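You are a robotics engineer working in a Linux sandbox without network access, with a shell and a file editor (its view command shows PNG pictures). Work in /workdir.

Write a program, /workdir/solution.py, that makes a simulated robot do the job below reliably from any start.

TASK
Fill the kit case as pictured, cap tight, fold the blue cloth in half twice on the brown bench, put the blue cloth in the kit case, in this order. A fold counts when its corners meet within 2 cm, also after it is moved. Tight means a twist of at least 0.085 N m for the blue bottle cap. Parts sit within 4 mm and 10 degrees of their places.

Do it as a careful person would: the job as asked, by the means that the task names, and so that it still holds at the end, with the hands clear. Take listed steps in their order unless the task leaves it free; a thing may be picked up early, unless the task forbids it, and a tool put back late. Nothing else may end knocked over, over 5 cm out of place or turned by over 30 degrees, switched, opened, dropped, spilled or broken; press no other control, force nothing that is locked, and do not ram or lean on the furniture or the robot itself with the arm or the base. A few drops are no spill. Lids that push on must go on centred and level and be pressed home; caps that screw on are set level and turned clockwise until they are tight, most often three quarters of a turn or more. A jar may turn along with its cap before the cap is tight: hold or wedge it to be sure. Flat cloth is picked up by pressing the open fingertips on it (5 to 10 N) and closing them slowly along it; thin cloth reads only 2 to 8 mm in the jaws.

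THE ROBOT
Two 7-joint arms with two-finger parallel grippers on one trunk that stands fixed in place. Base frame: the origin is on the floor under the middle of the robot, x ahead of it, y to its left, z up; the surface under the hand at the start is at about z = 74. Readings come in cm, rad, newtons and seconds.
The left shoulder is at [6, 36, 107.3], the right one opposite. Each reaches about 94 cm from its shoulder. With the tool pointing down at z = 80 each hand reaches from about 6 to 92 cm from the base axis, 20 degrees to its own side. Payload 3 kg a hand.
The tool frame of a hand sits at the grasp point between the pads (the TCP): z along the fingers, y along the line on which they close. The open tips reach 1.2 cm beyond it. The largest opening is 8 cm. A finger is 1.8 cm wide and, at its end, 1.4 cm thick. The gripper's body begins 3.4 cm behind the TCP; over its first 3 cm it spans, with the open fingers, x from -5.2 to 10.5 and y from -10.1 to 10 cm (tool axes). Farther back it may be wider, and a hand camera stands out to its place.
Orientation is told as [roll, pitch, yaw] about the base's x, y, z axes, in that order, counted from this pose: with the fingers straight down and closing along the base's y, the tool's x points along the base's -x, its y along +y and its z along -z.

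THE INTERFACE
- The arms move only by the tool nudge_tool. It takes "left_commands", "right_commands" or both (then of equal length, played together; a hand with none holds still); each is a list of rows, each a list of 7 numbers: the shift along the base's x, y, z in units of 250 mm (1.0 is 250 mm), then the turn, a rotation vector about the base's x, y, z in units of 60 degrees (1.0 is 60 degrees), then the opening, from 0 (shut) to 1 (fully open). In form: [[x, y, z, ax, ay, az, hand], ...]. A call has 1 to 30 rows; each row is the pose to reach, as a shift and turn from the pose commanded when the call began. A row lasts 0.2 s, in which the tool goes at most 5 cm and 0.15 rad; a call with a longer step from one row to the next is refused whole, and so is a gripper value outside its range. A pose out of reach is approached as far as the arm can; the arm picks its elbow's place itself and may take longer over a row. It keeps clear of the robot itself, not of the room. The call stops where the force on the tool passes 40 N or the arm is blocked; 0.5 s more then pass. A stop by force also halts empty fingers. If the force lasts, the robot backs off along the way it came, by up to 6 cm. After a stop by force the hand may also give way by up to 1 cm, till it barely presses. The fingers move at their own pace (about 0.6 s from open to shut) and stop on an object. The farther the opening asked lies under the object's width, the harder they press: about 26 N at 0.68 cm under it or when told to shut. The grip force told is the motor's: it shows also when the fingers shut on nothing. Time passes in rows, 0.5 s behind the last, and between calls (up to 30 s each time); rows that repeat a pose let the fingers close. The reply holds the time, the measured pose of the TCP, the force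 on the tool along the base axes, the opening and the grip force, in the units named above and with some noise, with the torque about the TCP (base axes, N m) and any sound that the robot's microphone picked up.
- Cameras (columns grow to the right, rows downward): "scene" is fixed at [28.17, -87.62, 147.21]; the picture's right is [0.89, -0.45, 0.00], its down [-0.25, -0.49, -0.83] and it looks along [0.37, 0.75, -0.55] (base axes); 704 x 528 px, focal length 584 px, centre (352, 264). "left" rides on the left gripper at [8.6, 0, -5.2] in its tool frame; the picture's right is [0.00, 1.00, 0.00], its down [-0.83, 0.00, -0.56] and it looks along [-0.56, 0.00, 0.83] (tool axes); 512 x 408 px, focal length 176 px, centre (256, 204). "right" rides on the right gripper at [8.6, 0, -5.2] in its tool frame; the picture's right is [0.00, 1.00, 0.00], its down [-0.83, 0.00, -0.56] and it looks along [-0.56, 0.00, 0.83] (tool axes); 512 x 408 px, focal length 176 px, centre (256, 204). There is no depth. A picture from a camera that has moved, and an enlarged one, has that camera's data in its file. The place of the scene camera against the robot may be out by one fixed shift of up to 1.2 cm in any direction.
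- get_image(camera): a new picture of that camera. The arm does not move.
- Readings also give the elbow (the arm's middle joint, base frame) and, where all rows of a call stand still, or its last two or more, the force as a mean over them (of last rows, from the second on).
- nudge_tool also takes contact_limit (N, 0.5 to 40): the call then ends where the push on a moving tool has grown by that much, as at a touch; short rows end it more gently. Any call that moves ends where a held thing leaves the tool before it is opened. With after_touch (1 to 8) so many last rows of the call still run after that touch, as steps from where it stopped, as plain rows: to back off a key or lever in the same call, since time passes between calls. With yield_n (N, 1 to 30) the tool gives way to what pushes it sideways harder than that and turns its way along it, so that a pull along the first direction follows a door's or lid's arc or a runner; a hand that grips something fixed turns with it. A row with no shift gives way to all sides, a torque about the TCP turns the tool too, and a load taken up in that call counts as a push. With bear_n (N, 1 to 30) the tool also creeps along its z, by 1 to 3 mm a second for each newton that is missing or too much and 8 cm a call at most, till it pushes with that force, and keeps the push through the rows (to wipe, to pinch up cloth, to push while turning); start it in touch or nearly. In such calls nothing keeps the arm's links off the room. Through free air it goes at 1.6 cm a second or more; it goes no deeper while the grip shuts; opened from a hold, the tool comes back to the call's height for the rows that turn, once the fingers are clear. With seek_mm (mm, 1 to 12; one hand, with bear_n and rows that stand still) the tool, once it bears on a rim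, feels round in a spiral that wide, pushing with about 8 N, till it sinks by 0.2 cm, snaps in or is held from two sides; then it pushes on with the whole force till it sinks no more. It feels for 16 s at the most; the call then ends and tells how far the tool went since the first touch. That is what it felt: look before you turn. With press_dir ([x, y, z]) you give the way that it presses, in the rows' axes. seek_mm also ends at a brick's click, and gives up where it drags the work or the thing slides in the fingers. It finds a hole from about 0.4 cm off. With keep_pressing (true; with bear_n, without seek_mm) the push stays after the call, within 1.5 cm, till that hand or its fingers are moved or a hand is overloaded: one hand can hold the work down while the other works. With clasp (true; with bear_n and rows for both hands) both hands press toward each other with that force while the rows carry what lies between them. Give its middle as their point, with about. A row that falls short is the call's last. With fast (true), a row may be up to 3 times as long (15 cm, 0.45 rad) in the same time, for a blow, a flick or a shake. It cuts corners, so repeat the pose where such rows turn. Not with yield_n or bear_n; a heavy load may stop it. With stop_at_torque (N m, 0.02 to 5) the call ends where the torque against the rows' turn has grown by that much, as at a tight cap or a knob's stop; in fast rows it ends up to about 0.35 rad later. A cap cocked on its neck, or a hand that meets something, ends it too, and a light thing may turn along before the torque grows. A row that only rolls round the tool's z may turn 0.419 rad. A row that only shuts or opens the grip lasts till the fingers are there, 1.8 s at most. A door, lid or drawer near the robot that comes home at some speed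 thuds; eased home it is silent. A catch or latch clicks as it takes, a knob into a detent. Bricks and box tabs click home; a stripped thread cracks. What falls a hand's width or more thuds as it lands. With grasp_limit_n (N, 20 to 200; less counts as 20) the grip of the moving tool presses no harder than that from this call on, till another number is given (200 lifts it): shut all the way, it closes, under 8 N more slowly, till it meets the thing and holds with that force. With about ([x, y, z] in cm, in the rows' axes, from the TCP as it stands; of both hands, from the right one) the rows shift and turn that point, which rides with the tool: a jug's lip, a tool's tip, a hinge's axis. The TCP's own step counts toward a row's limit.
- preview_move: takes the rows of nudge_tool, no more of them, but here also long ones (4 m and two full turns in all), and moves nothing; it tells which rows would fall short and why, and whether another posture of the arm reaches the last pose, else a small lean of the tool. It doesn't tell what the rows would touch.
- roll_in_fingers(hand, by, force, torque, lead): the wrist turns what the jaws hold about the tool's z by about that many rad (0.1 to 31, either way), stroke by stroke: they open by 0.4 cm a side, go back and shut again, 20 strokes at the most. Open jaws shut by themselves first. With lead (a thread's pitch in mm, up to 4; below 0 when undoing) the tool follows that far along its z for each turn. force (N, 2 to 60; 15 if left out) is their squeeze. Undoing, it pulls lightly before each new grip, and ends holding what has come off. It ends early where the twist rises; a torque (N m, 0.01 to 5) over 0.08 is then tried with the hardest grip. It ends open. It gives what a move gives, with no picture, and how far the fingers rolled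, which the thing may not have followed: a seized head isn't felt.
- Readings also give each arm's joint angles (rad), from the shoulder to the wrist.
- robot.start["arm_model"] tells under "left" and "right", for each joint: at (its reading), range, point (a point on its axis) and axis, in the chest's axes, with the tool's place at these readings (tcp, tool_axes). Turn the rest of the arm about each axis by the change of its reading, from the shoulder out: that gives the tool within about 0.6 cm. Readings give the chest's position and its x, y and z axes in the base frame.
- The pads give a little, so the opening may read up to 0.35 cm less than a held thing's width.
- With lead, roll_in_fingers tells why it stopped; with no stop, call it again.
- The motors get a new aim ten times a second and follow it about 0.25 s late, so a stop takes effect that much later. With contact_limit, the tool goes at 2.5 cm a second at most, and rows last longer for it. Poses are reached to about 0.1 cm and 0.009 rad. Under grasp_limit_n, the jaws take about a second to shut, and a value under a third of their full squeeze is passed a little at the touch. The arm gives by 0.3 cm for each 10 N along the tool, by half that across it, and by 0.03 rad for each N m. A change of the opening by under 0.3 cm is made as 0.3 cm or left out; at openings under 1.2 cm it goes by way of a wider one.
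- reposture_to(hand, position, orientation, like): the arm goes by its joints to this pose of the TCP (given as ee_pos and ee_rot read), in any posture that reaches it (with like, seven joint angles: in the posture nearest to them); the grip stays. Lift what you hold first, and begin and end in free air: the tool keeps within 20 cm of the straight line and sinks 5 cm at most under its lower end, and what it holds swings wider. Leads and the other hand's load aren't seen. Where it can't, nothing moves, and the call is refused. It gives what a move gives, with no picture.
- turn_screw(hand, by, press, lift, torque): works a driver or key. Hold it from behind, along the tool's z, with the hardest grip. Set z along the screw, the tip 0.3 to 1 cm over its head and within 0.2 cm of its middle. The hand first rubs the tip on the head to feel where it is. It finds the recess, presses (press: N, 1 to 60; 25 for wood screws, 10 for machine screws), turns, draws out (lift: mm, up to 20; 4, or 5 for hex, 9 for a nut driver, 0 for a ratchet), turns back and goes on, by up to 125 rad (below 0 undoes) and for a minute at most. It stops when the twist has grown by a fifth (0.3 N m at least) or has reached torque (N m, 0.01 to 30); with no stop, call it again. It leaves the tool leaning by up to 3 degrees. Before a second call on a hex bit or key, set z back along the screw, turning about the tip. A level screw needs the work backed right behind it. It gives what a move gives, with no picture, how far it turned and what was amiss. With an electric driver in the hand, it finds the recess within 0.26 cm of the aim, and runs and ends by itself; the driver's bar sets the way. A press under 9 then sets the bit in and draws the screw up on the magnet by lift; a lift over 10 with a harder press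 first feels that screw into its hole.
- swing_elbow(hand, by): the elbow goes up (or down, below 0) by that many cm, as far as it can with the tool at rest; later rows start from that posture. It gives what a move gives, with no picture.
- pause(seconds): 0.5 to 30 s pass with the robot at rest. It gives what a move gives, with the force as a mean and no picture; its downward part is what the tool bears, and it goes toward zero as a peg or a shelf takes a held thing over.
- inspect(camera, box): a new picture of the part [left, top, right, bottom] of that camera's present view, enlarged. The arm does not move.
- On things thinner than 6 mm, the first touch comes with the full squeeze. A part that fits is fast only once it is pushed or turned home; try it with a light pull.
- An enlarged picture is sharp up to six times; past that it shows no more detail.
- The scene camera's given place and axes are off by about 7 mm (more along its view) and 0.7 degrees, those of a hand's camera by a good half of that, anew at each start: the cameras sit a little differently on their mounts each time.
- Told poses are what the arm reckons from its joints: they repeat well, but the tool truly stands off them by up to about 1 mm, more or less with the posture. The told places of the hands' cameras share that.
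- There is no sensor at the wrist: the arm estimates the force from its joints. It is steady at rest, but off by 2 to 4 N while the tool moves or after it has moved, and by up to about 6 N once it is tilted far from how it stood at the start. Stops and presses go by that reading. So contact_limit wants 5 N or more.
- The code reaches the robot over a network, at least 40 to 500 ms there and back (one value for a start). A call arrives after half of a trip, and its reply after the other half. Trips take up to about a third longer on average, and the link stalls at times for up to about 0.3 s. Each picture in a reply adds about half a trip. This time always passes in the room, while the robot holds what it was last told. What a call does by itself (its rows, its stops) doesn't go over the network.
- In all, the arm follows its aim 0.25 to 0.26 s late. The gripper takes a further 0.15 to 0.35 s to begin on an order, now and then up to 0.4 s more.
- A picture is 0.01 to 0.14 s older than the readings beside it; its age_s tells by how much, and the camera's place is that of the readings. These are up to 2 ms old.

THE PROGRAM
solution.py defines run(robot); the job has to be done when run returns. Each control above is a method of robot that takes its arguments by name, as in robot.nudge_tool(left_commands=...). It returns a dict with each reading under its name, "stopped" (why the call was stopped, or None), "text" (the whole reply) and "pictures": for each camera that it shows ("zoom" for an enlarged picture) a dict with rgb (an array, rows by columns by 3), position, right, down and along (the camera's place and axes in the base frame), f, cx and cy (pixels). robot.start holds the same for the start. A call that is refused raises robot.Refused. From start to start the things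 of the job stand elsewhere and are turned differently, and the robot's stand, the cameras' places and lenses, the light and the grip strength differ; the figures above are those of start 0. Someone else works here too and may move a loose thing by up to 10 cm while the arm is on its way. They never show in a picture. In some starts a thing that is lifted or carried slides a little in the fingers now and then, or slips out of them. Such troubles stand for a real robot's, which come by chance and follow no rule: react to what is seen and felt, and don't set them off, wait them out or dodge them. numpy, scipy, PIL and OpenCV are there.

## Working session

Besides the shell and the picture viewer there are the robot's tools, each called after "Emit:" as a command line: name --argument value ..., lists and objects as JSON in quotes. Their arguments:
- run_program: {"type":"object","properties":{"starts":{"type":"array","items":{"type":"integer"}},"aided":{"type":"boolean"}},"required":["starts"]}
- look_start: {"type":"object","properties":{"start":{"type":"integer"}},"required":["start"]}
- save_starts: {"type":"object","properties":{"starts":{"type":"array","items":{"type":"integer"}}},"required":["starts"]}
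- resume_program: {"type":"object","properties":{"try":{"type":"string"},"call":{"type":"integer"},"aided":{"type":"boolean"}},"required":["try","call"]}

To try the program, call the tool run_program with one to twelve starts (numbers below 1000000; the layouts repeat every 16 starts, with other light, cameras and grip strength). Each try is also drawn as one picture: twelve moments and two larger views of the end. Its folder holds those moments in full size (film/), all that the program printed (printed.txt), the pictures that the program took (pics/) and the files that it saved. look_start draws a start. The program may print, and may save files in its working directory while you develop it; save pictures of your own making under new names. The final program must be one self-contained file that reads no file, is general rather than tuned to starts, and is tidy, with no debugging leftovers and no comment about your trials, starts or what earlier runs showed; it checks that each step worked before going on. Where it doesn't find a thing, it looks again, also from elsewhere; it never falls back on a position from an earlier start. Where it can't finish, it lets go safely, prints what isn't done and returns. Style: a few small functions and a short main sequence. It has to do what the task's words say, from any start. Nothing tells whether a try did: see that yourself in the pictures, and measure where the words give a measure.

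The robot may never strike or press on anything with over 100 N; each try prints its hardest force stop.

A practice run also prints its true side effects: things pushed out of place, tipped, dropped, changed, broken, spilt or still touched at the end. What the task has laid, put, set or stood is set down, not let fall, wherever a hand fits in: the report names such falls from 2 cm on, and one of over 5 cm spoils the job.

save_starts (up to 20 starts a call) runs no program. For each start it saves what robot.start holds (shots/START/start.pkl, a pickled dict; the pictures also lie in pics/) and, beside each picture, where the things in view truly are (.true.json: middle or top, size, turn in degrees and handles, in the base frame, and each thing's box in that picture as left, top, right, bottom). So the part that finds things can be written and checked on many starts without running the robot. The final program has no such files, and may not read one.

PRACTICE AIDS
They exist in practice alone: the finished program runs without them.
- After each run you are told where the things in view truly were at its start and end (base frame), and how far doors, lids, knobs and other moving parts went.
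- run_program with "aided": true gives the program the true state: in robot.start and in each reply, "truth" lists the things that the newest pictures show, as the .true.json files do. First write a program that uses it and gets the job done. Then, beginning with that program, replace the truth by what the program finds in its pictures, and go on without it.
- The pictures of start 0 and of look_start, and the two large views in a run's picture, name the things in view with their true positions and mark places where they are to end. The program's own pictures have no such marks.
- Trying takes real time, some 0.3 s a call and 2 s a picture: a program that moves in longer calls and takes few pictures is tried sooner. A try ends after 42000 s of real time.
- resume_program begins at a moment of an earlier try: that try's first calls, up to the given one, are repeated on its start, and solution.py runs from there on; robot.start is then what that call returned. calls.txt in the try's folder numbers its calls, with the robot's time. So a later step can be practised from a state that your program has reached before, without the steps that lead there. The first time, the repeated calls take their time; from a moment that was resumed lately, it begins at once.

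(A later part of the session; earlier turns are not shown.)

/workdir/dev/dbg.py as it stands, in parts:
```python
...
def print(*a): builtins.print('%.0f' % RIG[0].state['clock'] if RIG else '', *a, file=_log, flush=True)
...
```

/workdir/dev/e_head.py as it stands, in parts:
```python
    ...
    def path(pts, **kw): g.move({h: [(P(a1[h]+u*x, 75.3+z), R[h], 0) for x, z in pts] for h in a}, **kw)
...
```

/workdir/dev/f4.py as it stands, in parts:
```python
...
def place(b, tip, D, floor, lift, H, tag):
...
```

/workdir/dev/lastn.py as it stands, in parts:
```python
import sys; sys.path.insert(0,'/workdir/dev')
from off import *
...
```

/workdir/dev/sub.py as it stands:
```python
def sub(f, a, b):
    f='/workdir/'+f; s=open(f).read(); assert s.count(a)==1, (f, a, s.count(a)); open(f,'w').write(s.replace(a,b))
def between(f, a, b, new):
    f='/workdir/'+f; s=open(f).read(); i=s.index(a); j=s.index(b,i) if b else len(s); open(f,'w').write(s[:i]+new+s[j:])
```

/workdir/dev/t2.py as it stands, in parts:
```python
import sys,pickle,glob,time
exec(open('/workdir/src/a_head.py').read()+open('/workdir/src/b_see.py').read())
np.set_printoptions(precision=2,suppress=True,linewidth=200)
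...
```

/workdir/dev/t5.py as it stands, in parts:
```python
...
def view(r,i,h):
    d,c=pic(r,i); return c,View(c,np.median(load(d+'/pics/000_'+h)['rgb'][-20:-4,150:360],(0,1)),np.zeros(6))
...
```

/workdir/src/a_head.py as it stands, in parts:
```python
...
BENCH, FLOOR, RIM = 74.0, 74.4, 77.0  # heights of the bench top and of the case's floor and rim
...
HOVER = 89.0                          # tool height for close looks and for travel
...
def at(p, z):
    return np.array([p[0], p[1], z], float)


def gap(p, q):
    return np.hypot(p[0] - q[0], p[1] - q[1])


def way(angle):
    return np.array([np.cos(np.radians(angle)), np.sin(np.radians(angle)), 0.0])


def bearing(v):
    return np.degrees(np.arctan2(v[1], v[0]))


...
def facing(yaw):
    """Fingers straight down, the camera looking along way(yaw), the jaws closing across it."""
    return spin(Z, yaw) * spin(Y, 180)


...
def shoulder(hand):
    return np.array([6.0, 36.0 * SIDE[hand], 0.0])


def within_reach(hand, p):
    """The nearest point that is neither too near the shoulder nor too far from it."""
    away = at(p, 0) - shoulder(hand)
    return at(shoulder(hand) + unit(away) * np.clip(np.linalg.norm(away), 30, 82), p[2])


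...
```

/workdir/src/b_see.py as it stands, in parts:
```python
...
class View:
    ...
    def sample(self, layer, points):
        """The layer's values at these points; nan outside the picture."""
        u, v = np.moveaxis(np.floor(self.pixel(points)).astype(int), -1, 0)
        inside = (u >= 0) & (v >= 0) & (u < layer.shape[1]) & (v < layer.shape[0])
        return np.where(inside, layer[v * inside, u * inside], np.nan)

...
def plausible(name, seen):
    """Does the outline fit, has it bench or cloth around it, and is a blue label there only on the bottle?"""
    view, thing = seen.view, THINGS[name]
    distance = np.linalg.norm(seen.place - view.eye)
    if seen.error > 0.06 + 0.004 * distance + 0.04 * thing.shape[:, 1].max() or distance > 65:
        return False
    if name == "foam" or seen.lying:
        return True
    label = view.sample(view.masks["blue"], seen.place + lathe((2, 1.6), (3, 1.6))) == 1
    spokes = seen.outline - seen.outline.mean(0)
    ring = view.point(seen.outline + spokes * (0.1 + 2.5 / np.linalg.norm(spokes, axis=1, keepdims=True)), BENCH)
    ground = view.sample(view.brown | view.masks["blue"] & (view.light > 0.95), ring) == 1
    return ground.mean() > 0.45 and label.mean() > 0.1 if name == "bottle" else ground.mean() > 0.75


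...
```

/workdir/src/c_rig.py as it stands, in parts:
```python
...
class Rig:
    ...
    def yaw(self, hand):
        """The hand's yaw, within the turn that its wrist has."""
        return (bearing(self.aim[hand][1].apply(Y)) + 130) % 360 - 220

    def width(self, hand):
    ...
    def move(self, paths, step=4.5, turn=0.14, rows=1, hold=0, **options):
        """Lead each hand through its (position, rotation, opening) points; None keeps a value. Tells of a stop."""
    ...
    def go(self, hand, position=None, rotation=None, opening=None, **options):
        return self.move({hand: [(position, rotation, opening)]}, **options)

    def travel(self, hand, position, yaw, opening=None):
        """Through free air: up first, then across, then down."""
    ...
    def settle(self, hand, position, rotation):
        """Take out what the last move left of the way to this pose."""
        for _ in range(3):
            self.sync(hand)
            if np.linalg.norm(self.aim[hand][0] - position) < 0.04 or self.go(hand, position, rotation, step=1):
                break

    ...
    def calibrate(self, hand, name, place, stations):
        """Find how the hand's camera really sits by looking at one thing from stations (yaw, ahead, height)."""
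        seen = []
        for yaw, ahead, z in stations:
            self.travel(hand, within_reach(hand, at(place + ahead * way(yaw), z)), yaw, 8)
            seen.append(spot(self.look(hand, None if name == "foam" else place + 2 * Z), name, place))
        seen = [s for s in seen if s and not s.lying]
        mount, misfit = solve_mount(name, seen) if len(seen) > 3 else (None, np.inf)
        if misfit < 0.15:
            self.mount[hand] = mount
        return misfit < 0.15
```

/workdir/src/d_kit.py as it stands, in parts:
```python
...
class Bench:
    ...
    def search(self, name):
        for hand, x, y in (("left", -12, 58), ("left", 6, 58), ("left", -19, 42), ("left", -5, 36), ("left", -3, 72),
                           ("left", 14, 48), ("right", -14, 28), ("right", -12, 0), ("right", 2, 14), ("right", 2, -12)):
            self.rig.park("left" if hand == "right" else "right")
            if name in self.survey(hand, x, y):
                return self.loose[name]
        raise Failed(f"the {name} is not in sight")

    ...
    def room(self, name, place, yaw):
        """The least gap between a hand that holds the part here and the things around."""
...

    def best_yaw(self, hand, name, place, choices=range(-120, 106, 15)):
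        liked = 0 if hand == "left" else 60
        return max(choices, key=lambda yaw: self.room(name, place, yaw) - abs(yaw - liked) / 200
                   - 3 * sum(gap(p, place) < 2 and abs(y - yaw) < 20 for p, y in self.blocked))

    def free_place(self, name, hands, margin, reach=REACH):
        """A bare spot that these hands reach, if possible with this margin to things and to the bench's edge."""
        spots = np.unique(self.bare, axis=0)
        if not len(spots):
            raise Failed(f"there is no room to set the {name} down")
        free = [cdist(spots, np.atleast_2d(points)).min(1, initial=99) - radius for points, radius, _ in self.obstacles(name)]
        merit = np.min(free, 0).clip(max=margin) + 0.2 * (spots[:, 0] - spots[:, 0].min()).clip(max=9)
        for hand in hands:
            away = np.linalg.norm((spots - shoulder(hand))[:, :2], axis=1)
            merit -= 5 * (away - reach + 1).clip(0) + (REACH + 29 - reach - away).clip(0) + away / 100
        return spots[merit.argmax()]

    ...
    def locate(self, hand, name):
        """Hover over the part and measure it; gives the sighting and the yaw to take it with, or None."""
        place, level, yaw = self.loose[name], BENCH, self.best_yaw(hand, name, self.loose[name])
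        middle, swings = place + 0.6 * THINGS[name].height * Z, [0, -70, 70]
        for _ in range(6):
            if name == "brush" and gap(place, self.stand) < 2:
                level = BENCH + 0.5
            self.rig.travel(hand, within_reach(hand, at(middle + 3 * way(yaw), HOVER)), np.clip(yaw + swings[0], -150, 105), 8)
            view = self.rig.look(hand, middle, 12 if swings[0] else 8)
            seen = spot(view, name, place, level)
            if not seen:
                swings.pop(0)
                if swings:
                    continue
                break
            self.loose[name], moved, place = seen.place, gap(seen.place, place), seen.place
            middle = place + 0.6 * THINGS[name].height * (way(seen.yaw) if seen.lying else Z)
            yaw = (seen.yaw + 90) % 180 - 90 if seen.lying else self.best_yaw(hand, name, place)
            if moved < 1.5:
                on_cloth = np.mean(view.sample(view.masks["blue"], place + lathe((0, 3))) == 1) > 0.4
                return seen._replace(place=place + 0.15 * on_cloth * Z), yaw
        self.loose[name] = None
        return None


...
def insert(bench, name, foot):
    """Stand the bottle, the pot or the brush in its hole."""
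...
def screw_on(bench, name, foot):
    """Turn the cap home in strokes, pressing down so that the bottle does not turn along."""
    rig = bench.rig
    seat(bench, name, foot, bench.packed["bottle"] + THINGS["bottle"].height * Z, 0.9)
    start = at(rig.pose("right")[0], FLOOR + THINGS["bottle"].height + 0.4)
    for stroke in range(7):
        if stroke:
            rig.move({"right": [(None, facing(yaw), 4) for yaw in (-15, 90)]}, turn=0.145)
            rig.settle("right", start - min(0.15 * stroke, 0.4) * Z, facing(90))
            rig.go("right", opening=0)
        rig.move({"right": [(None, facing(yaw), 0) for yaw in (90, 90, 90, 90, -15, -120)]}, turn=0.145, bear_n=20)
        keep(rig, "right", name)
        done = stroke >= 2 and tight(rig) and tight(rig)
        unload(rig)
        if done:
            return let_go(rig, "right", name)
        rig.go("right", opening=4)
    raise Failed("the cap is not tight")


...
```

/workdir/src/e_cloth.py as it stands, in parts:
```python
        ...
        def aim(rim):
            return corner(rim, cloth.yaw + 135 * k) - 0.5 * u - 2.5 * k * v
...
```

```bash
cd /workdir; cat src/e_cloth.py src/z_main.py; cat dev/b.sh; cat dev/l.sh; cat dev/sub.py
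```

```text
# ---------------------------------------------------------------- the cloth

CLOTH = 30.3  # length of its sides
# For so many layers: the jaws' opening, how deep they press, and how high the cloth's edge lies.
PINCHES = {1: (4.5, 0, 0.1), 2: (5, 0.12, 0.3), 4: (8, 0.2, 0.8)}
P = dict(s2=8, ahead=4.9, skew=-3, side=0.7, more=0.5, H3=2, lean3=12, far=1.0)


def area(rim):
    return cv2.contourArea(np.float32(rim[:, :2]))


def cloth_rim(bench, hand, target=None, height=0.1):
    """Points along the cloth's outline as this hand sees it now, taken to lie at this height over the bench."""
    view = bench.rig.look(hand, target, 9)
    mask = cv2.morphologyEx(np.uint8(view.masks["blue"] & (view.warm < -0.25)), cv2.MORPH_OPEN, np.ones((3, 3)))
    contours = cv2.findContours(mask, cv2.RETR_EXTERNAL, cv2.CHAIN_APPROX_NONE)[0]
    rims = [view.point(contour[:, 0] + 0.5, BENCH + height) for contour in contours]
    rims = [rim for rim in rims if area(rim) > 20 and rim[:, 0].mean() > bench.foam.place[0] - 30]
    if not rims:
        raise Slipped("the cloth is not in sight")
    return max(rims, key=area)


def corner(rim, angle):
    """Where the outermost edges meet at the corner that points along way(angle)."""
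    depth = rim @ way(angle)
    near = rim[depth > depth.max() - 3]
    return at(sum(way(a) * (near @ way(a)).max() for a in (angle - 45, angle + 45)), BENCH)


def edge(rim, near, inward):
    """Where a finger that comes along this line first meets the cloth."""
    met = rim[abs((rim - near) @ np.cross(Z, inward)) < 1.3]
    if not len(met):
        raise Slipped("the cloth is not where it was")
    return near + inward * ((met - near) @ inward).min()


Patch = namedtuple("Patch", "middle yaw size rim")


def survey_cloth(bench, near, z, height=0.1):
    """Look down on the cloth from the height z; gives the rectangle around it."""
    bench.rig.park("left")
    bench.rig.travel("right", within_reach("right", at(near + (9 - (z - BENCH) / 4) * X, z)), 0, 8)
    rim = cloth_rim(bench, "right", height=height)
    middle, _, angle = cv2.minAreaRect(np.float32(rim[:, :2]))
    yaw = (angle + 45) % 90 - 45
    return Patch(at(middle, BENCH), yaw, np.array([np.ptp(rim @ way(yaw + a)) for a in (0, 90)]), rim)


def tips(point, height, rotation, opening=0):
    """The waypoint that has the fingertips at this height over the point."""
    return at(point, BENCH + height) - TIP * rotation.apply(Z), rotation, opening


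def touch(rig, hand, point, rotation, opening):
    """Set the fingertips down lightly; gives the tool's height."""
    rig.move({hand: [(at(point, BENCH + height), rotation, opening) for height in (7.5, 6.5)]})
    rig.go(hand, at(point, BENCH + 2), contact_limit=10)
    rig.go(hand, at(point, BENCH + 0.7), step=0.1, contact_limit=5)
    if rig.pose(hand)[0][2] > BENCH + 2.2 or gap(rig.pose(hand)[0], point) > 0.7:
        raise Slipped("the fingers cannot get at the cloth")
    return rig.pose(hand)[0][2]


def pinch(rig, hand, outside, inward, rotation, span, depth):
    """One finger pins the cloth while the other sweeps the edge up against it; gives the pinned point."""
    pin, opening = outside + span * inward, span
    z = touch(rig, hand, pin - span / 2 * inward, rotation, span) - depth
    for ease in np.arange(0, 0.2, 0.025):
        closing = [(at(pin - w / 2 * inward, z + ease), rotation, w) for w in np.linspace(opening, 0, 2 + int(2 * opening))]
        if not rig.move({hand: closing}, hold=3, contact_limit=14 + 40 * depth):
            break
        opening = rig.width(hand)
    rig.go(hand, at(pin, z + depth + 0.3), rotation, 0, hold=2)
    return pin


def catch(bench, hand, near, aim, inward, rotation, layers):
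    """Look closely at the cloth and pinch it where aim(rim) says; after a miss, press a little deeper."""
    rig, (span, depth, height) = bench.rig, PINCHES[layers]
    for deeper in (0, 0.04, 0.08, 0.12):
        rig.travel(hand, at(near + 2 * inward, 86), bearing(rotation.apply(-X)), span)
        outside = aim(cloth_rim(bench, hand, near, height))
        if gap(outside, near) > 3.5:
            raise Slipped("the cloth is not where it was")
        pin = pinch(rig, hand, outside, inward, rotation, span, depth + deeper)
        if holds_cloth(rig, hand, layers):
            return pin
        rig.go(hand, *tips(pin - span / 2 * inward, 1, rotation, span), rows=3, hold=2)
    raise Slipped("the fingers do not catch the cloth")


def holds_cloth(rig, hand, layers):
    return rig.width(hand) > 0.06 * layers + 0.04


def keep_cloth(rig, hand, layers):
    if not holds_cloth(rig, hand, layers):
        raise Slipped("the cloth is not in the fingers")


def find_flat_cloth(bench):
    """Find the spread cloth, and slide it away from the robot if its near corners are out of the hands' reach."""
    rig, near = bench.rig, bench.foam.place + (-8, 30, 0)
    for shift in (0 * X, 0 * X, 0 * X, 12 * Y, 10 * X, -12 * Y):
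        try:
            cloth = survey_cloth(bench, near + shift, 106)
        except Slipped:
            continue
        near = cloth.middle
        if abs(cloth.size - CLOTH).max() > 4:
            continue
        if all(gap(corner(cloth.rim, cloth.yaw + 135 * k), shoulder(hand)) > 27 for hand, k in SIDE.items()):
            return cloth
        spot, rotation = near + 11 * way(cloth.yaw), facing(cloth.yaw)
        rig.travel("right", at(spot, HOVER), cloth.yaw)
        rig.go("right", at(spot + 8 * X, touch(rig, "right", spot, rotation, 8) - 0.1), step=0.5, contact_limit=20)
    raise Failed("the cloth does not lie spread within reach")


def fold_toward_robot(bench):
    """Lift the cloth by its near corners, lay its lower half down and bring the upper half back over it."""
    rig, cloth = bench.rig, find_flat_cloth(bench)
    u, v, pins = way(cloth.yaw), way(cloth.yaw + 90), {}
    for hand, k in reversed(SIDE.items()):
        def aim(rim):
            return corner(rim, cloth.yaw + 135 * k) - 0.5 * u - 2.5 * k * v
        pins[hand] = catch(bench, hand, aim(cloth.rim), aim, u, pitch(u, -0.5) * facing(cloth.yaw - 90 * k), 1)

    def both(points, opening=0, **options):
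        rig.move({hand: [tips(middle + k * half * way(yaw + 90), height, pitch(way(yaw), lean) * facing(yaw - 90 * k), opening)
                         for middle, height, yaw, lean in points] for hand, k in SIDE.items()}, **options)

    start, half, drop = sum(pins.values()) / 2, gap(*pins.values()) / 2, CLOTH - 3
    foot = at((max(bench.foam.place[0] - 24, 28), bench.foam.place[1] + 30.5), BENCH)
    both([(start, 3, cloth.yaw, 0), (start + 4 * u, 15, cloth.yaw, 0), (start + 4 * u, drop + 1.5, cloth.yaw, 0),
          (foot, drop + 1.5, 0, 0)], step=2.5, hold=3)
    both([(foot + 2 * X, drop, 0, 0), (foot + 11 * X, drop - 4, 0, 0), (foot + 24 * X, drop - 17, 0, 0), (foot + 16 * X, 8, 0, 10)], step=2)
    lower = [corner(cloth_rim(bench, hand, foot + 2 * X + k * CLOTH / 2 * Y), 135 * k) for hand, k in SIDE.items()]
    yaw = bearing(lower[0] - lower[1]) - 90 + P['skew']
    end, u = sum(lower) / 2 + P['ahead'] * way(yaw) + P['side'] * Y, way(yaw)
    both([(end + 3 * u, 5.2, yaw, 30), (end, 3.2, yaw, 30)], step=1.5)
    both([(end - 3 * u, 3.2, yaw, 30)], 6, rows=2, hold=2)
    both([(end - 3 * u, 14, yaw, 0)], 6, step=2)
    return [corner(cloth_rim(bench, hand, near + 3 * u, 0.3), yaw - P['skew'] + 135 * SIDE[hand]) for hand, near in zip(SIDE, lower)]


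def fold_leftward(bench, ends):
    """Take both layers at the right end and turn them over onto the left end."""
    rig, v = bench.rig, unit(ends[0] - ends[1])
    u = np.cross(v, Z)
    hinge, near, rotation = sum(ends) / 2 + P['s2'] * u, ends[1] + P['s2'] * u, facing(bearing(u))
    rig.park("right")
    pin = catch(bench, "left", near, lambda rim: edge(rim, near, v) - 0.4 * v, v, pitch(v, -1.5) * rotation, 2)
    radius = gap(pin, hinge) - 0.5

    def swing(centre, *stages):
        rig.move({"left": [tips(centre - radius * way(angle)[0] * v, 0.45 + radius * way(angle)[1], pitch(v, lean) * rotation)
                           for angle, lean in stages]}, step=1.5)

    swing(hinge, (15, 0), (30, 0), (50, 0), (70, 0), (90, 0))
    swing(hinge + P['more'] * v, (110, 10), (130, 25), (150, 25), (165, 20), (176, 10))
    end = rig.aim["left"][0]
    rig.go("left", end + 2 * v + 0.2 * Z, rotation, 4, rows=4, hold=2)
    rig.move({"left": [tips(end + out * v, height, rotation, 4) for out, height in ((4, 1.2), (4, 4), (0, 11))]}, step=1.2)
    return survey_cloth(bench, hinge + CLOTH / 4 * v, 94, 0.5)


def pat(rig, point, yaw, level):
    rig.move({"right": [tips(point, level + height, facing(yaw), 1.5) for height in (7, 5, 4, 3, 2, 1.3, 0.8, 0.5, 0.35)]}, hold=3)


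def stow(bench, bundle):
    """Take the bundle at its last crease, trail its loose edges over the rim and lay it on the case's floor."""
    rig, u, v = bench.rig, way(bundle.yaw), way(bundle.yaw + 90)
    near = corner(bundle.rim, bundle.yaw + 135) + CLOTH / 4 * u - CLOTH / 2 * v
    pin = catch(bench, "right", near, lambda rim: edge(rim, near, v) - 0.3 * v, v, facing(bundle.yaw), 4)
    yaw = bench.foam.yaw
    home, rotation, trail = bench.foam.place - 13.35 * way(yaw), facing(yaw), way(yaw + 90)
    end = home + spin(Z, yaw - bundle.yaw).apply(pin - bundle.middle) - P['far'] * trail
    rig.move({"right": [tips(pin, 3, facing(bundle.yaw)), tips(pin + 2.5 * v, 11.5, facing(bundle.yaw)),
                        tips(end + 16.5 * trail, 11.5, rotation)]}, step=1.5)
    keep_cloth(rig, "right", 4)
    H = P['H3'] + 0.4; rotation2 = pitch(trail, P['lean3']) * rotation
    rig.move({"right": [tips(end + 12.5 * trail, 6, rotation), tips(end + 5 * trail, 5, rotation),
                        tips(end + trail, H + 0.6, rotation2), tips(end, H, rotation2)]}, step=1.2)
    rig.go("right", *tips(end - 3 * trail, H, rotation2, 7), rows=4, hold=2)
    rig.go("right", *tips(end - 3 * trail, 12, rotation, 7), step=1.5)
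    return survey_cloth(bench, home, 94, 0.9)


def run(robot):
    rig = Rig(robot)
    try:
        bench = look_around(rig)
        fill_case(bench)
        bundle = fold_leftward(bench, fold_toward_robot(bench))
        pat(rig, corner(bundle.rim, bundle.yaw + 135) - 2.8 * way(bundle.yaw + 135), 0, 0)
        stow(bench, survey_cloth(bench, bundle.middle, 94, 0.5))
    except (Failed, robot.Refused) as reason:
        print("Not done:", reason)
    rig.withdraw()
cd /workdir/src; cat a_head.py b_see.py c_rig.py d_kit.py e_cloth.py z_main.py ../dev/dbg.py ../dev/dbc.py $(for f in "$@"; do echo ../dev/$f.py; done) > ../solution.py; python3 -m py_compile ../solution.py
cd /workdir; for d in $(ls -d runs/$1_* | sort -t t -k3 -n); do echo "== ${d##*start} $(grep variant $d/log.txt | cut -d' ' -f3-) $(grep '  shut' $d/log.txt | awk '{printf "%s ", $NF}')"; grep -E "${2:-.}" $d/log.txt | grep -vE 'variant|  shut|search #' | cut -d' ' -f2- | cut -c1-${3:-130}; done
def sub(f, a, b):
    f='/workdir/'+f; s=open(f).read(); assert s.count(a)==1, (f, a, s.count(a)); open(f,'w').write(s.replace(a,b))
def between(f, a, b, new):
    f='/workdir/'+f; s=open(f).read(); i=s.index(a); j=s.index(b,i) if b else len(s); open(f,'w').write(s[:i]+new+s[j:])
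```

```bash
cd /workdir; cat dev/dbg.py; echo ------; cat dev/dbc.py; echo ------; cat dev/v.py; echo -----; cat dev/h0.py; echo ----; cat dev/h1.py; echo ----; cat dev/off.py; echo ---; cat dev/pp.py dev/grid.py
```

```text
import os, builtins, functools
_log = open('log.txt', 'w'); TRUTH = {}; RIG = []
import re; VAR = int((re.findall(r'start(\d+)', os.getcwd()) or [0])[-1])//16
np.set_printoptions(precision=2, suppress=True, linewidth=200)
def print(*a): builtins.print('%.0f' % RIG[0].state['clock'] if RIG else '', *a, file=_log, flush=True)
def _note(r):
    for t in r.get('truth') or []:
        if 'centre' in t and t['name'] != 'brush block': TRUTH[t['name'].split()[-1]] = t
class Spy:
    def __init__(s, robot): s.r = robot; s.start = robot.start; s.Refused = robot.Refused; s.n = 0; _note(robot.start)
    def __getattr__(s, name):
        def call(**kw):
            r = getattr(s.r, name)(**kw); _note(r); s.n += 1
            st = r.get('stopped') or ''
            if st and 'as much as was asked' not in st and 'torque grew' not in st: print('STOP #%d' % s.n, st[:130])
            for l in r['text'].split('\n'):
                if l.startswith('heard') or 'out of reach' in l or 'seek_mm' in kw and ('felt' in l or 'sank' in l or 'seek' in l): print('  #%d' % s.n, l[:170])
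            return r
        return call
_init = Rig.__init__
def _i(s, robot): _init(s, Spy(robot)); RIG.append(s)
Rig.__init__ = _i
def wrap(owner, name, after=None, before=None):
    f = getattr(owner, name) if owner else globals()[name]
    def g(*a, **k):
        if before: before(*a)
        r = f(*a, **k)
        if after: after(r, *a)
        return r
    setattr(owner, name, g) if owner else globals().__setitem__(name, g)
def terr(n, p): return (p[:2]-TRUTH[n]['centre'][:2]) if n in TRUTH else p[:2]
def tstate(n): return '%s %s tilt %s yaw %s' % (n, TRUTH[n]['centre'], TRUTH[n]['tilt'], TRUTH[n]['yaw']) if n in TRUTH else n
HELD = {}
def inhand(rig, hand, foot):
    if not TRUTH: return ''
    n = HELD[hand]; p, R = rig.pose(hand); rig.look(hand, p-Z, 6); t = TRUTH[n]
    return '%s tilt %s' % (R.inv().apply(t['centre']-p)+THINGS[n].height/2*Z-foot, t['tilt'])
wrap(Rig, 'calibrate', lambda r, s, h, *a: r or print('CAL FAILED', h))
wrap(Bench, 'search', lambda r, s, n: np.abs(terr(n, r)).max() > 1 and print('search #%d' % s.rig.robot.n, n, terr(n, r)))
wrap(Bench, 'locate', lambda r, s, h, n: (HELD.__setitem__(h, n), print('locate #%d' % s.rig.robot.n, h, n, *(('NONE', tstate(n)) if r is None else (terr(n, r[0].place), r[1], 'LYING %.0f' % r[0].yaw if r[0].lying else '')))))
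wrap(None, 'carry', lambda r, b, h, n, foot, *a: h == 'right' and TRUTH and print('  inhand', inhand(b.rig, h, foot)))
LOW = []
wrap(None, 'lower', lambda r, *a: LOW.append(r))
wrap(None, 'seat', lambda r, b, n, foot, place, depth: print('  seat', np.array(LOW), b.rig.pose('right')[0]-place-(foot[2]-depth)*Z), lambda *a: LOW.clear())
wrap(None, 'tight', lambda r, rig: r or print('  tight', r, rig.pose('right')[0]))
wrap(None, 'let_go', lambda r, rig, h, n: TRUTH and (rig.look(h, at(rig.aim[h][0], 78)), TRUTH[n]['tilt'] > 3 and print('  left', tstate(n))))
wrap(None, 'set_aside', None, lambda b, n, *a: print('  aside', np.array(LOW), tstate('bottle'), b.packed))
------

def OC(): return np.array(TRUTH['cloth']['own_corners'])
def S2(tag, r=None):
    if 'cloth' not in TRUTH: return print(tag, r and r.size.round(1))
    t = TRUTH['cloth']; c = OC()[[3, 0, 1, 2]]; d = c[1:]-c[0]
    print(tag, 'x', *['%4.1f' % v for v in d[:, 0]], ' y', *['%4.1f' % v for v in d[:, 1]], ' z', *['%3.1f' % v for v in d[:, 2]], 'top %.1f' % (t['top_z']-74), r and r.size.round(1), 'SP %.1f' % cdist(c, c).max())
wrap(None, 'pinch', lambda r, rig, h, *a: print('  shut #%d' % rig.robot.n, h, rig.width(h)))
wrap(None, 'fold_toward_robot', lambda r, b: TRUTH and print('f1err', (OC()[0]-OC()[3]).round(1), (OC()[1]-OC()[2]).round(1)))
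wrap(None, 'fold_leftward', lambda r, *a: S2('fold2', r))
wrap(None, 'stow', lambda r, *a: S2('case ', r))
------

VS = [dict(s2=6.5), dict(s2=5.5)]
def run(robot):
    rig = Rig(robot); bench = look_around(rig)
    v = VS[VAR % len(VS)]; P.update(v); print('variant', v)
    try:
        b = fold_leftward(bench, fold_toward_robot(bench))
        pat(rig, corner(b.rim, b.yaw + 135) - 2.8 * way(b.yaw + 135), 0, 0); b = survey_cloth(bench, b.middle, 94, 0.5); S2('  pat', b)
        b = stow(bench, b)
    except Failed as e: print('FAILED', e)
-----

def _resume_init(s, robot):
    s.robot = Spy(robot); s.state = robot.start if 'left_ee_pos' in robot.start else s.robot.pause(seconds=0.5)
    s.aim = {hand: (*s.pose(hand), 8.0) for hand in SIDE}; s.sounds = ""
    s.mount = {hand: np.zeros(6) for hand in SIDE}; RIG.append(s)
    s.grey = {hand: np.median(s.robot.get_image(camera=hand)["pictures"][hand]["rgb"][-20:-4, 150:360], (0, 1)) for hand in SIDE}
Rig.__init__ = _resume_init
def feel(rig, h, d):
    p, R = rig.pose(h); s = rig.state
    return 'w %.2f z %.2f tilt %.1f F %.1f Fd %.1f M %.2f' % (rig.width(h), p[2], np.degrees(R.apply(Z) @ d), s[h+'_contact_force'][2], s[h+'_contact_force'] @ d, s[h+'_moment'] @ np.cross(Z, d))
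def jaws(rig, h, half=5): rig.look(h, rig.pose(h)[0] + 0.3 * rig.pose(h)[1].apply(Z), half)
----

def run(robot):
    rig = Rig(robot); h = 'left'; rig.aim[h] = (*rig.aim[h][:2], 0)
    pin, R = rig.pose(h); yaw = rig.yaw(h); v, u = way(yaw + 90), way(yaw); R = facing(yaw)
    radius = 10.1; hinge = at(pin, 74) + 10.6 * v
    def swing(c, *st):
        rig.move({h: [tips(c - radius * way(a)[0] * v, 0.45 + radius * way(a)[1], pitch(v, l) * R) for a, l in st]}, step=1.5); see(st[-1])
    def see(t): rig.look(h, rig.aim[h][0] - 2 * u - 2 * Z, 10); S2(t)
    swing(hinge, (15, -10), (30, -25), (50, -35), (70, -35), (90, -30))
    swing(hinge + .4 * v, (110, -20), (130, -10)); swing(hinge + .4 * v, (150, 0), (165, 5), (176, 10))
    end = rig.aim["left"][0]
    rig.go("left", end + 2 * v + 0.2 * Z, R, 4, rows=4, hold=2); see('open')
    rig.move({"left": [tips(end + 4 * v, 1.2, R, 4)]}, step=1.2); see('swept')
    rig.move({"left": [tips(end + out * v, height, R, 4) for out, height in ((4, 4), (0, 11))]}, step=1.2); rig.look(h); S2('end')
----
import glob,json,sys,os
_src=''.join(open('/workdir/src/'+f).read() for f in ('a_head.py','b_see.py','c_rig.py','d_kit.py','e_cloth.py'))
exec(_src)
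np.set_printoptions(precision=2,suppress=True,linewidth=200)
def load(f):
    p=json.load(open(f[:-4]+'.json')); p['rgb']=cv2.imread(f)[...,::-1]; p['file']=f; return p
def pics(d):
    d='/workdir/runs/'+d.replace('_','_start')
    calls=[l.split() for l in open(d+'/calls.txt')]; ns=[int(c[0]) for c in calls if c[-1] in('inspect','get_image')]
    fs=[f for f in sorted(glob.glob(d+'/pics/*.png'),key=lambda f:int(f.split('/')[-1].split('_')[0])) if '/000_' not in f]
    grey={h:np.median(cv2.imread(d+f'/pics/000_{h}.png')[...,::-1][-20:-4,150:360],(0,1)) for h in SIDE}
    return dict(zip(ns,fs)),grey
def mount_of(fs,grey):
    seen=[spot(View(load(f),grey['right'],np.zeros(6)),'foam') for f in list(fs.values())[1:6]]
    return solve_mount('foam',[s for s in seen if s])[0]
def sheet(ims,cols,W=400):
    ims=[cv2.resize(i,(W,W*4//5),interpolation=cv2.INTER_AREA) for i in ims]
    while len(ims)%cols: ims.append(ims[0]*0)
    cv2.imwrite('/workdir/tmp/a.png',np.vstack([np.hstack(ims[i:i+cols]) for i in range(0,len(ims),cols)]))
---
import sys,glob,cv2,numpy as np
W=int(sys.argv[1]); cols=1600//W; ims=[]
for a in sys.argv[2:]:
    r,k=a.split(':')
    d=glob.glob(f'/workdir/runs/{r.replace("_","_start")}')[0]
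    for i in k.split(','):
        if i[0]=='f': f=sorted(glob.glob(d+'/film/*.png')+glob.glob(d+'/film/*.jpg'))[int(i[1:])]
        else:
            calls=[l.split() for l in open(d+'/calls.txt')]; n=sum(1 for c in calls if int(c[0])<=int(i) and c[-1] in('inspect','get_image'))
            f=[f for f in sorted(glob.glob(d+'/pics/*.png'),key=lambda f:int(f.split('/')[-1].split('_')[0])) if '/000_' not in f][n-1]
        im=cv2.resize(cv2.imread(f),(W,W*4//5),interpolation=cv2.INTER_AREA); cv2.putText(im,r+':'+i,(3,14),0,.5,(0,255,255),1); ims.append(im)
cols=min(cols,len(ims))
while len(ims)%cols: ims.append(ims[0]*0)
cv2.imwrite('/workdir/tmp/a.png',np.vstack([np.hstack(ims[i:i+cols]) for i in range(0,len(ims),cols)]))
import cv2,glob,numpy as np,sys
run,idx=sys.argv[1],[int(i) for i in sys.argv[2].split(',')]
cols=int(sys.argv[3]); W=1800//cols
S=sys.argv[4:] or sorted((d.split('start')[-1] for d in glob.glob(f'/workdir/runs/{run}_*')),key=int)
ims=[]
for s in S:
    fs=sorted(glob.glob(f'/workdir/runs/{run}_start{s}/pics/*.png'),key=lambda f:int(f.split('/')[-1].split('_')[0]))
    for i in idx:
        im=cv2.resize(cv2.imread(fs[i]),(W,W*4//5),interpolation=cv2.INTER_AREA); cv2.putText(im,str(s),(3,16),0,.6,(0,255,255),2); ims.append(im)
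while len(ims)%cols: ims.append(ims[0]*0)
cv2.imwrite('/workdir/tmp/a.png',np.vstack([np.hstack(ims[i:i+cols]) for i in range(0,len(ims),cols)]))
```

View /workdir/start0/pics/000_scene.png

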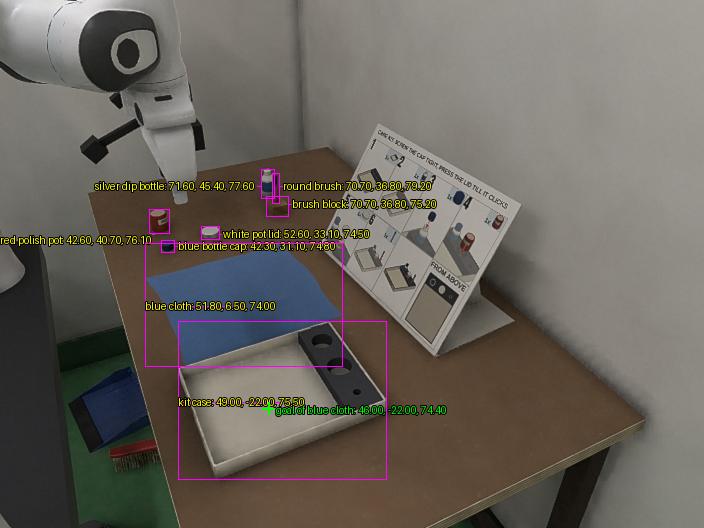

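```bash
cd /workdir/dev; cat o1.py; cat > /tmp/e1.py <<'EOF'
import sys; sys.path.insert(0,'/workdir/dev')
from sub import *
sub('src/a_head.py', '''def within_reach(hand, p):''', '''def azimuth(hand, p):
    return bearing(p - shoulder(hand))


def within_reach(hand, p):''')
sub('src/c_rig.py', '''        return (bearing(self.aim[hand][1].apply(Y)) + 130) % 360 - 220
''', '''        least = azimuth(hand, self.aim[hand][0]) - 135
        return least + (bearing(self.aim[hand][1].apply(Y)) - 90 - least) % 360
''')
sub('src/c_rig.py', '''        for yaw, ahead, z in stations:
''', '''        for yaw, ahead, z in stations:
            yaw = max(yaw, azimuth(hand, place) - 100)
''')
between('src/d_kit.py', '    def best_yaw(', '    def free_place', '''    def best_yaw(self, hand, name, place):
        liked = azimuth(hand, place) + 20
        return max(liked + np.arange(-105, 151, 15), key=lambda yaw: self.room(name, place, yaw) - abs(yaw - liked) / 200
                   - 3 * sum(gap(p, place) < 2 and abs(y - yaw) < 20 for p, y in self.blocked))

''')
sub('src/d_kit.py', '''            self.rig.travel(hand, within_reach(hand, at(middle + 3 * way(yaw), HOVER)), np.clip(yaw + swings[0], -150, 105), 8)
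''', '''            least = azimuth(hand, place) - 90
            self.rig.travel(hand, within_reach(hand, at(middle + 3 * way(yaw), HOVER)), np.clip(yaw + swings[0], least, least + 270), 8)
''')
sub('src/d_kit.py', "yaw = (seen.yaw + 90) % 180 - 90 if seen.lying", "yaw = least + (seen.yaw - least) % 180 if seen.lying")
sub('src/d_kit.py', '''            rig.move({"right": [(None, facing(yaw), 4) for yaw in (-15, 90)]}, turn=0.145)
            rig.settle("right", start - min(0.15 * stroke, 0.4) * Z, facing(90))
            rig.go("right", opening=0)
        rig.move({"right": [(None, facing(yaw), 0) for yaw in (90, 90, 90, 90, -15, -120)]}, turn=0.145, bear_n=20)
''', '''            rig.move({"right": [(None, facing(yaw), 4) for yaw in (35, 140)]}, turn=0.145)
            rig.settle("right", start - min(0.15 * stroke, 0.4) * Z, facing(140))
            rig.go("right", opening=0)
        rig.move({"right": [(None, None, 0)] * 4 + [(None, facing(yaw), 0) for yaw in (35, -70)]}, turn=0.145, bear_n=20)
''')
sub('src/b_see.py', '''    ground = view.sample(view.brown | view.masks["blue"] & (view.light > 0.95), ring) == 1
''', '''    ground = view.masks["slate"] if seen.place[2] == FLOOR else view.brown | view.masks["blue"] & (view.light > 0.95)
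    ground = view.sample(ground, ring) == 1
''')
EOF
python3 /tmp/e1.py; ls ../runs/051_start3; cat ../runs/051_start3/log.txt | cut -c1-170
```

```text
from off import *
C={0:(49,-22),1:(64,-32),2:(44,-32),3:(49,-27),4:(49,-27),5:(54,-32),6:(44,-32),7:(39,-27),8:(54,-32),9:(54,-32),10:(49,-22),11:(44,-32),12:(49,-37),13:(54,-32),14:(39,-32),15:(39,-32)}
A=[];RR=[]
for d in sorted(glob.glob('/workdir/runs/05[01]_*')+glob.glob('/workdir/runs/048_*')):
    s=int(d.split('start')[1]); fs,grey=pics(d[14:17]+f'_{s}'); m=mount_of(fs,grey); T=at(np.array(C[s%16])+(10.35,0),74)
    v=View(load(fs[15]),grey['right'],m); r=spot(v,'foam'); row=[*(r.place-T)[:2],r.yaw,r.error]; rr=[]
    for n,rad in (('bottle',1.9),('pot',2.15),('brush',.72)):
        h=r.place+HOLES[n]*way(r.yaw+90)+2.8*Z; c,q=ring(v,h,rad); row+=[*(c-T)[:2],q]
        rads=rad+np.arange(-.2,.21,.025); rr.append(rads[np.argmax([ring(v,c,x)[1] for x in rads])])
    A.append(row); RR.append(rr)
A=np.array(A); print(A[np.argsort(-A[:,3])[:4]]); print('mean',A.mean(0)); print('std ',A.std(0)); print('min',A.min(0)); print('max',A.max(0)); print(np.mean(RR,0),np.std(RR,0))
calls.txt
film
film.png
log.txt
pics
printed.txt
solution.py
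78 locate #41 right bottle [ 0.01 -0.05] 60 
96   inhand [-1.69 -0.04  0.92] tilt 36
174   seat [82.65 82.63 82.57 82.61 82.63 82.54 82.47 82.54 82.52 82.4  82.46 81.87 82.43 82.09 81.67 80.99] [0.02 0.73 2.09]
178   left bottle [59.7, -15.8, 77.5] tilt 50 yaw -179.0
184 Trying again: the bottle is not in its hole.
218 search #144 bottle [ 1.23 -2.52]
226 locate #148 right bottle [ 0.96 -2.53] -76.69115919062904 LYING 103
232 locate #152 right bottle [ 1.16 -2.39] -74.11129834062268 LYING 106
260   inhand [-2.3  -0.04  0.33] tilt 57
287   left bottle [38.9, -2.0, 75.7] tilt 90 yaw 38.0
296 locate #183 right bottle [ 2.22 -2.86] -52.00539589729442 LYING 128
307 locate #186 left bottle [ 2.19 -2.86] -51.99673163750026 LYING 128
367 locate #214 right bottle [-0.02 -0.02] 60 
376 STOP #219 stopped in row 11 (right hand): the held thing left the tool; the commanded pose is now the measured one
378 Trying again: the bottle is not in the fingers.
409 locate #233 right bottle [-0.   -0.05] 60 
429   inhand [ 0.03 -0.07  0.1 ] tilt 1
453   seat [81.28 81.29 80.97 81.15 78.91] [ 0.08 -0.03  0.15]
470 locate #274 left cap [-0.04 -0.04] 0 
508 locate #292 right cap [ 0.01 -0.09] 60 
529   inhand [-0.08  0.01 -0.01] tilt 0
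532   seat [82.19] [-0.03  0.03  0.01]
594 locate #331 left pot [0.02 0.05] -15 
626 locate #346 right pot [-0.   -0.05] 60 
651   inhand [-0.01  0.02  0.03] tilt 0
654   seat [78.46] [ 0.02 -0.05  0.02]
670 locate #368 left lid [-0.09  0.03] 0 
692 STOP #381 stopped in row 3 (left hand): the force on the tool passed its limit at 40 N (the readings are from after the stop); the commanded
706 locate #386 right lid [-0.02 -0.11] 60 
730   inhand [-0.14 -0.06 -0.12] tilt 0
732   seat [79.48] [ 0.05 -0.03 -0.07]
732   #400 heard: snap
748 locate #407 left brush [-0.02  0.08] 0 
779 locate #423 right brush [-0.02 -0.06] 60 
800   inhand [-0.1   0.04  0.03] tilt 1
880   aside [83.39 83.37 83.38 83.38 83.39 83.39 83.38 83.39 83.41 83.38 83.35 83.39 83.38 83.39 83.38 83.38 83.38] bottle [59.8, -22.5, 78.0] tilt 0 yaw 111.0 {'bottle':
892   inhand [-0.1  -0.02 -0.04] tilt 0
899 Trying again: the brush does not go home.
920 locate #532 right brush [-0.02 -0.05] 60 
943   inhand [0.08 0.01 0.02] tilt 1
947   seat [80.99] [ 0.07 -0.05  0.02]
974   shut #560 right 0.19
989   shut #567 left 0.24
1007 f1err [-0.8  0.4  0. ] [-0.9  0.9  0.1]
1027   shut #584 left 0.51
1048 fold2 x -0.9 -0.6  0.5  y  0.5 -0.2 -0.6  z 0.0 1.4 1.3 top 3.1 [15.4 15.5] SP 2.2
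1070   shut #601 right 0.32
1086 case  x -1.3 -0.7  0.1  y  0.2 -0.2 -1.4  z 0.0 1.2 0.7 top 4.4 [15.4 15.1] SP 2.2
```

```bash
cd /workdir; grep -n inspect runs/051_start3/calls.txt | awk '{printf "%s(%s) ", $1,$2}' | sed 's/[0-9]*://g'; echo; cat runs/051_start3/printed.txt | tail -5; sed -n 372,384p runs/051_start3/calls.txt
```

```text
3(6.0) 5(9.8) 7(12.3) 9(16.2) 11(20.0) 13(22.5) 15(26.6) 18(34.4) 20(37.2) 22(40.8) 24(43.6) 26(47.5) 28(51.3) 30(55.2) 32(59.0) 34(61.1) 36(64.0) 38(67.5) 41(78.5) 50(96.7) 124(178.6) 126(182.4) 128(184.2) 131(191.7) 133(194.4) 135(198.1) 137(201.2) 139(205.3) 141(208.9) 144(218.4) 146(222.3) 148(225.7) 150(229.2) 152(232.7) 165(259.7) 179(287.4) 181(292.1) 183(296.4) 186(306.9) 211(355.4) 214(367.1) 224(389.2) 226(392.3) 228(395.9) 231(405.6) 233(409.1) 245(429.1) 269(458.0) 271(461.8) 274(469.9) 289(497.4) 292(507.7) 304(529.4) 328(584.3) 331(594.0) 343(615.5) 346(626.0) 359(650.9) 363(658.9) 365(662.7) 368(669.9) 383(695.7) 386(706.1) 398(730.0) 404(741.0) 407(748.3) 420(768.5) 423(778.8) 435(800.2) 520(892.4) 524(898.9) 529(910.6) 532(920.6) 545(943.0) 549(950.7) 551(954.5) 553(958.3) 555(962.4) 562(978.0) 570(1000.1) 571(1000.4) 575(1007.0) 576(1007.3) 579(1015.5) 591(1048.2) 594(1054.9) 596(1057.1) 607(1086.2) 
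372 679.2 s nudge_tool
373 680.1 s nudge_tool
374 682.1 s nudge_tool
375 685.5 s nudge_tool
376 687.9 s nudge_tool
377 688.7 s nudge_tool
378 689.6 s nudge_tool
379 690.5 s nudge_tool
380 692.1 s nudge_tool
381 693.2 s nudge_tool
382 695.5 s nudge_tool
383 695.7 s inspect
384 699.4 s nudge_tool
```

```bash
cd /workdir; python3 dev/pp.py 400 051_3:50,245,304,359,398,435,271,365,383,328,404,551
```

```text
(no output)
```

View /workdir/tmp/a.png

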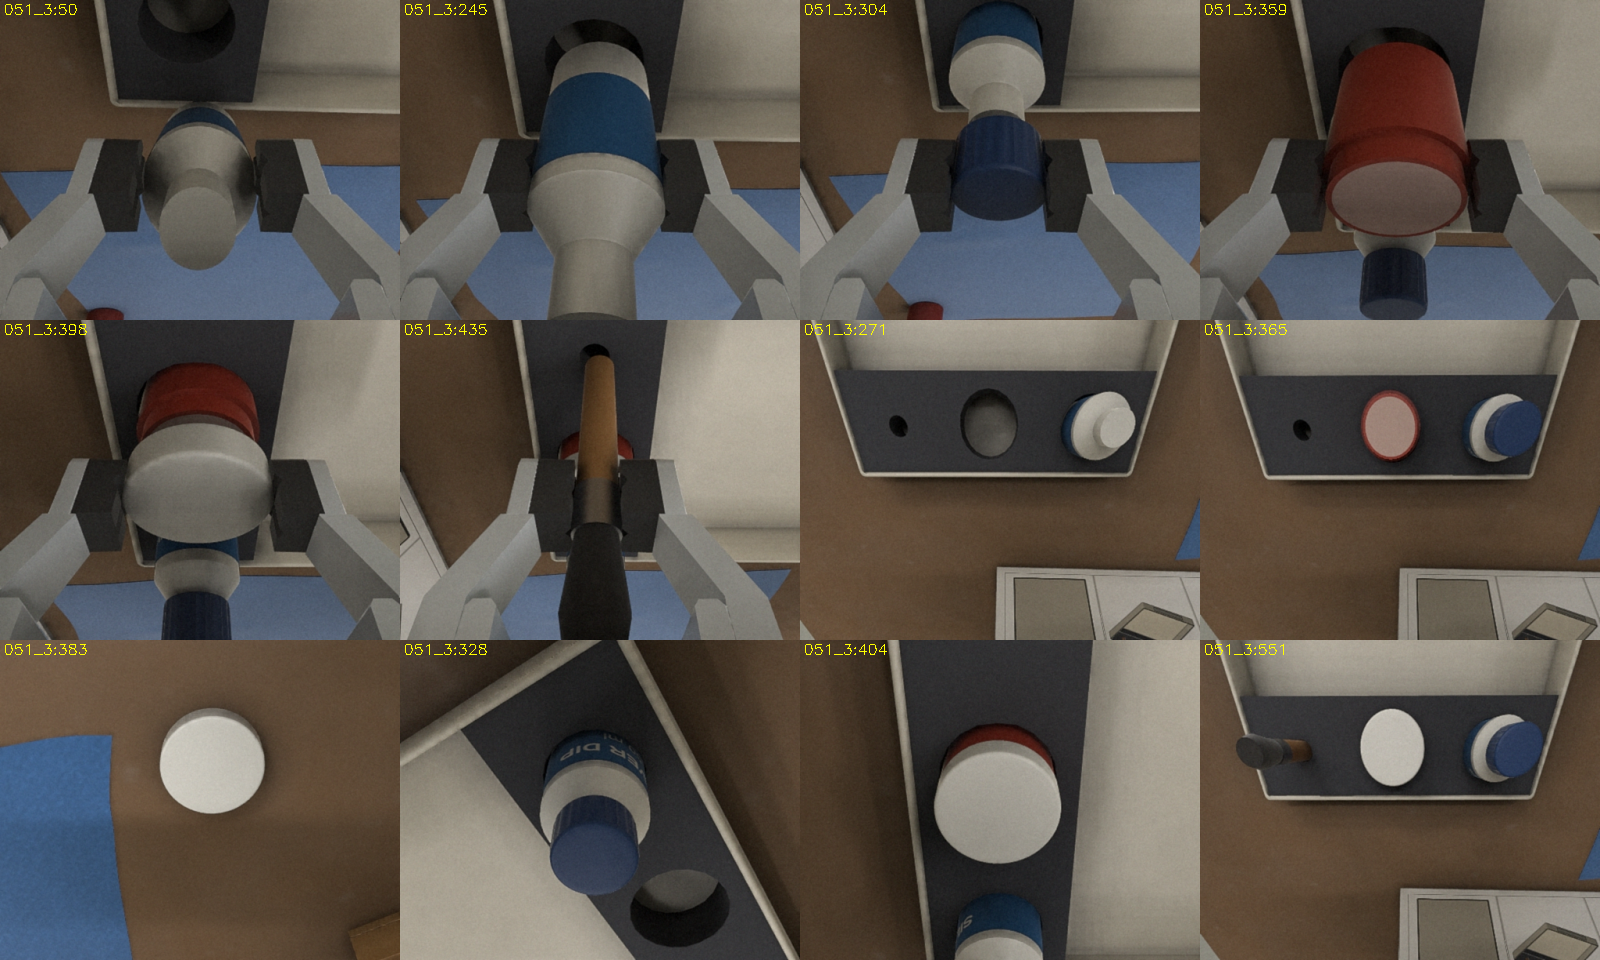

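```bash
cd /workdir; cat > /tmp/s.py <<'EOF'
import glob,re,numpy as np
n=0
for f in sorted(glob.glob('runs/*/log.txt')):
    name=None
    for l in open(f):
        m=re.search(r'locate #(\d+) (\w+) (\w+)',l)
        if m: name=m.group(3); c=m.group(1)
        m=re.search(r'inhand \[([^\]]*)\] tilt (\d+)',l)
        if m and name:
            v=np.array(m.group(1).split(),float); n+=1
            if abs(v).max()>0.22 or int(m.group(2))>3: print(f[5:-8],c,name,v,m.group(2))
        if 'left the tool' in l and name: print(f[5:-8],c,name,'OUT',l.split()[2])
print(n)
EOF
python3 /tmp/s.py
```

```text
034_start209 126 pot OUT #133
034_start209 126 pot [-8.58  5.    0.86] 0
034_start209 150 pot OUT #157
034_start209 150 pot [-8.38  5.02  0.82] 0
034_start209 250 brush [-0.17  0.08  0.24] 2
034_start209 272 brush [-0.26  0.11  0.63] 1
034_start211 43 bottle [-0.24 -0.03  0.02] 0
034_start213 215 brush [-0.34  0.02 -0.01] 1
034_start215 33 bottle OUT #40
034_start215 33 bottle [ 1.52 26.37  2.68] 90
034_start216 46 bottle [-0.24 -0.05 -0.  ] 1
034_start216 64 cap OUT #71
034_start216 64 cap [-18.95  37.08   8.56] 0
034_start220 190 brush [-0.27  0.01  0.07] 0
051_start3 41 bottle [-1.69 -0.04  0.92] 36
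051_start3 152 bottle [-2.3  -0.04  0.33] 57
051_start3 214 bottle OUT #219
114
```

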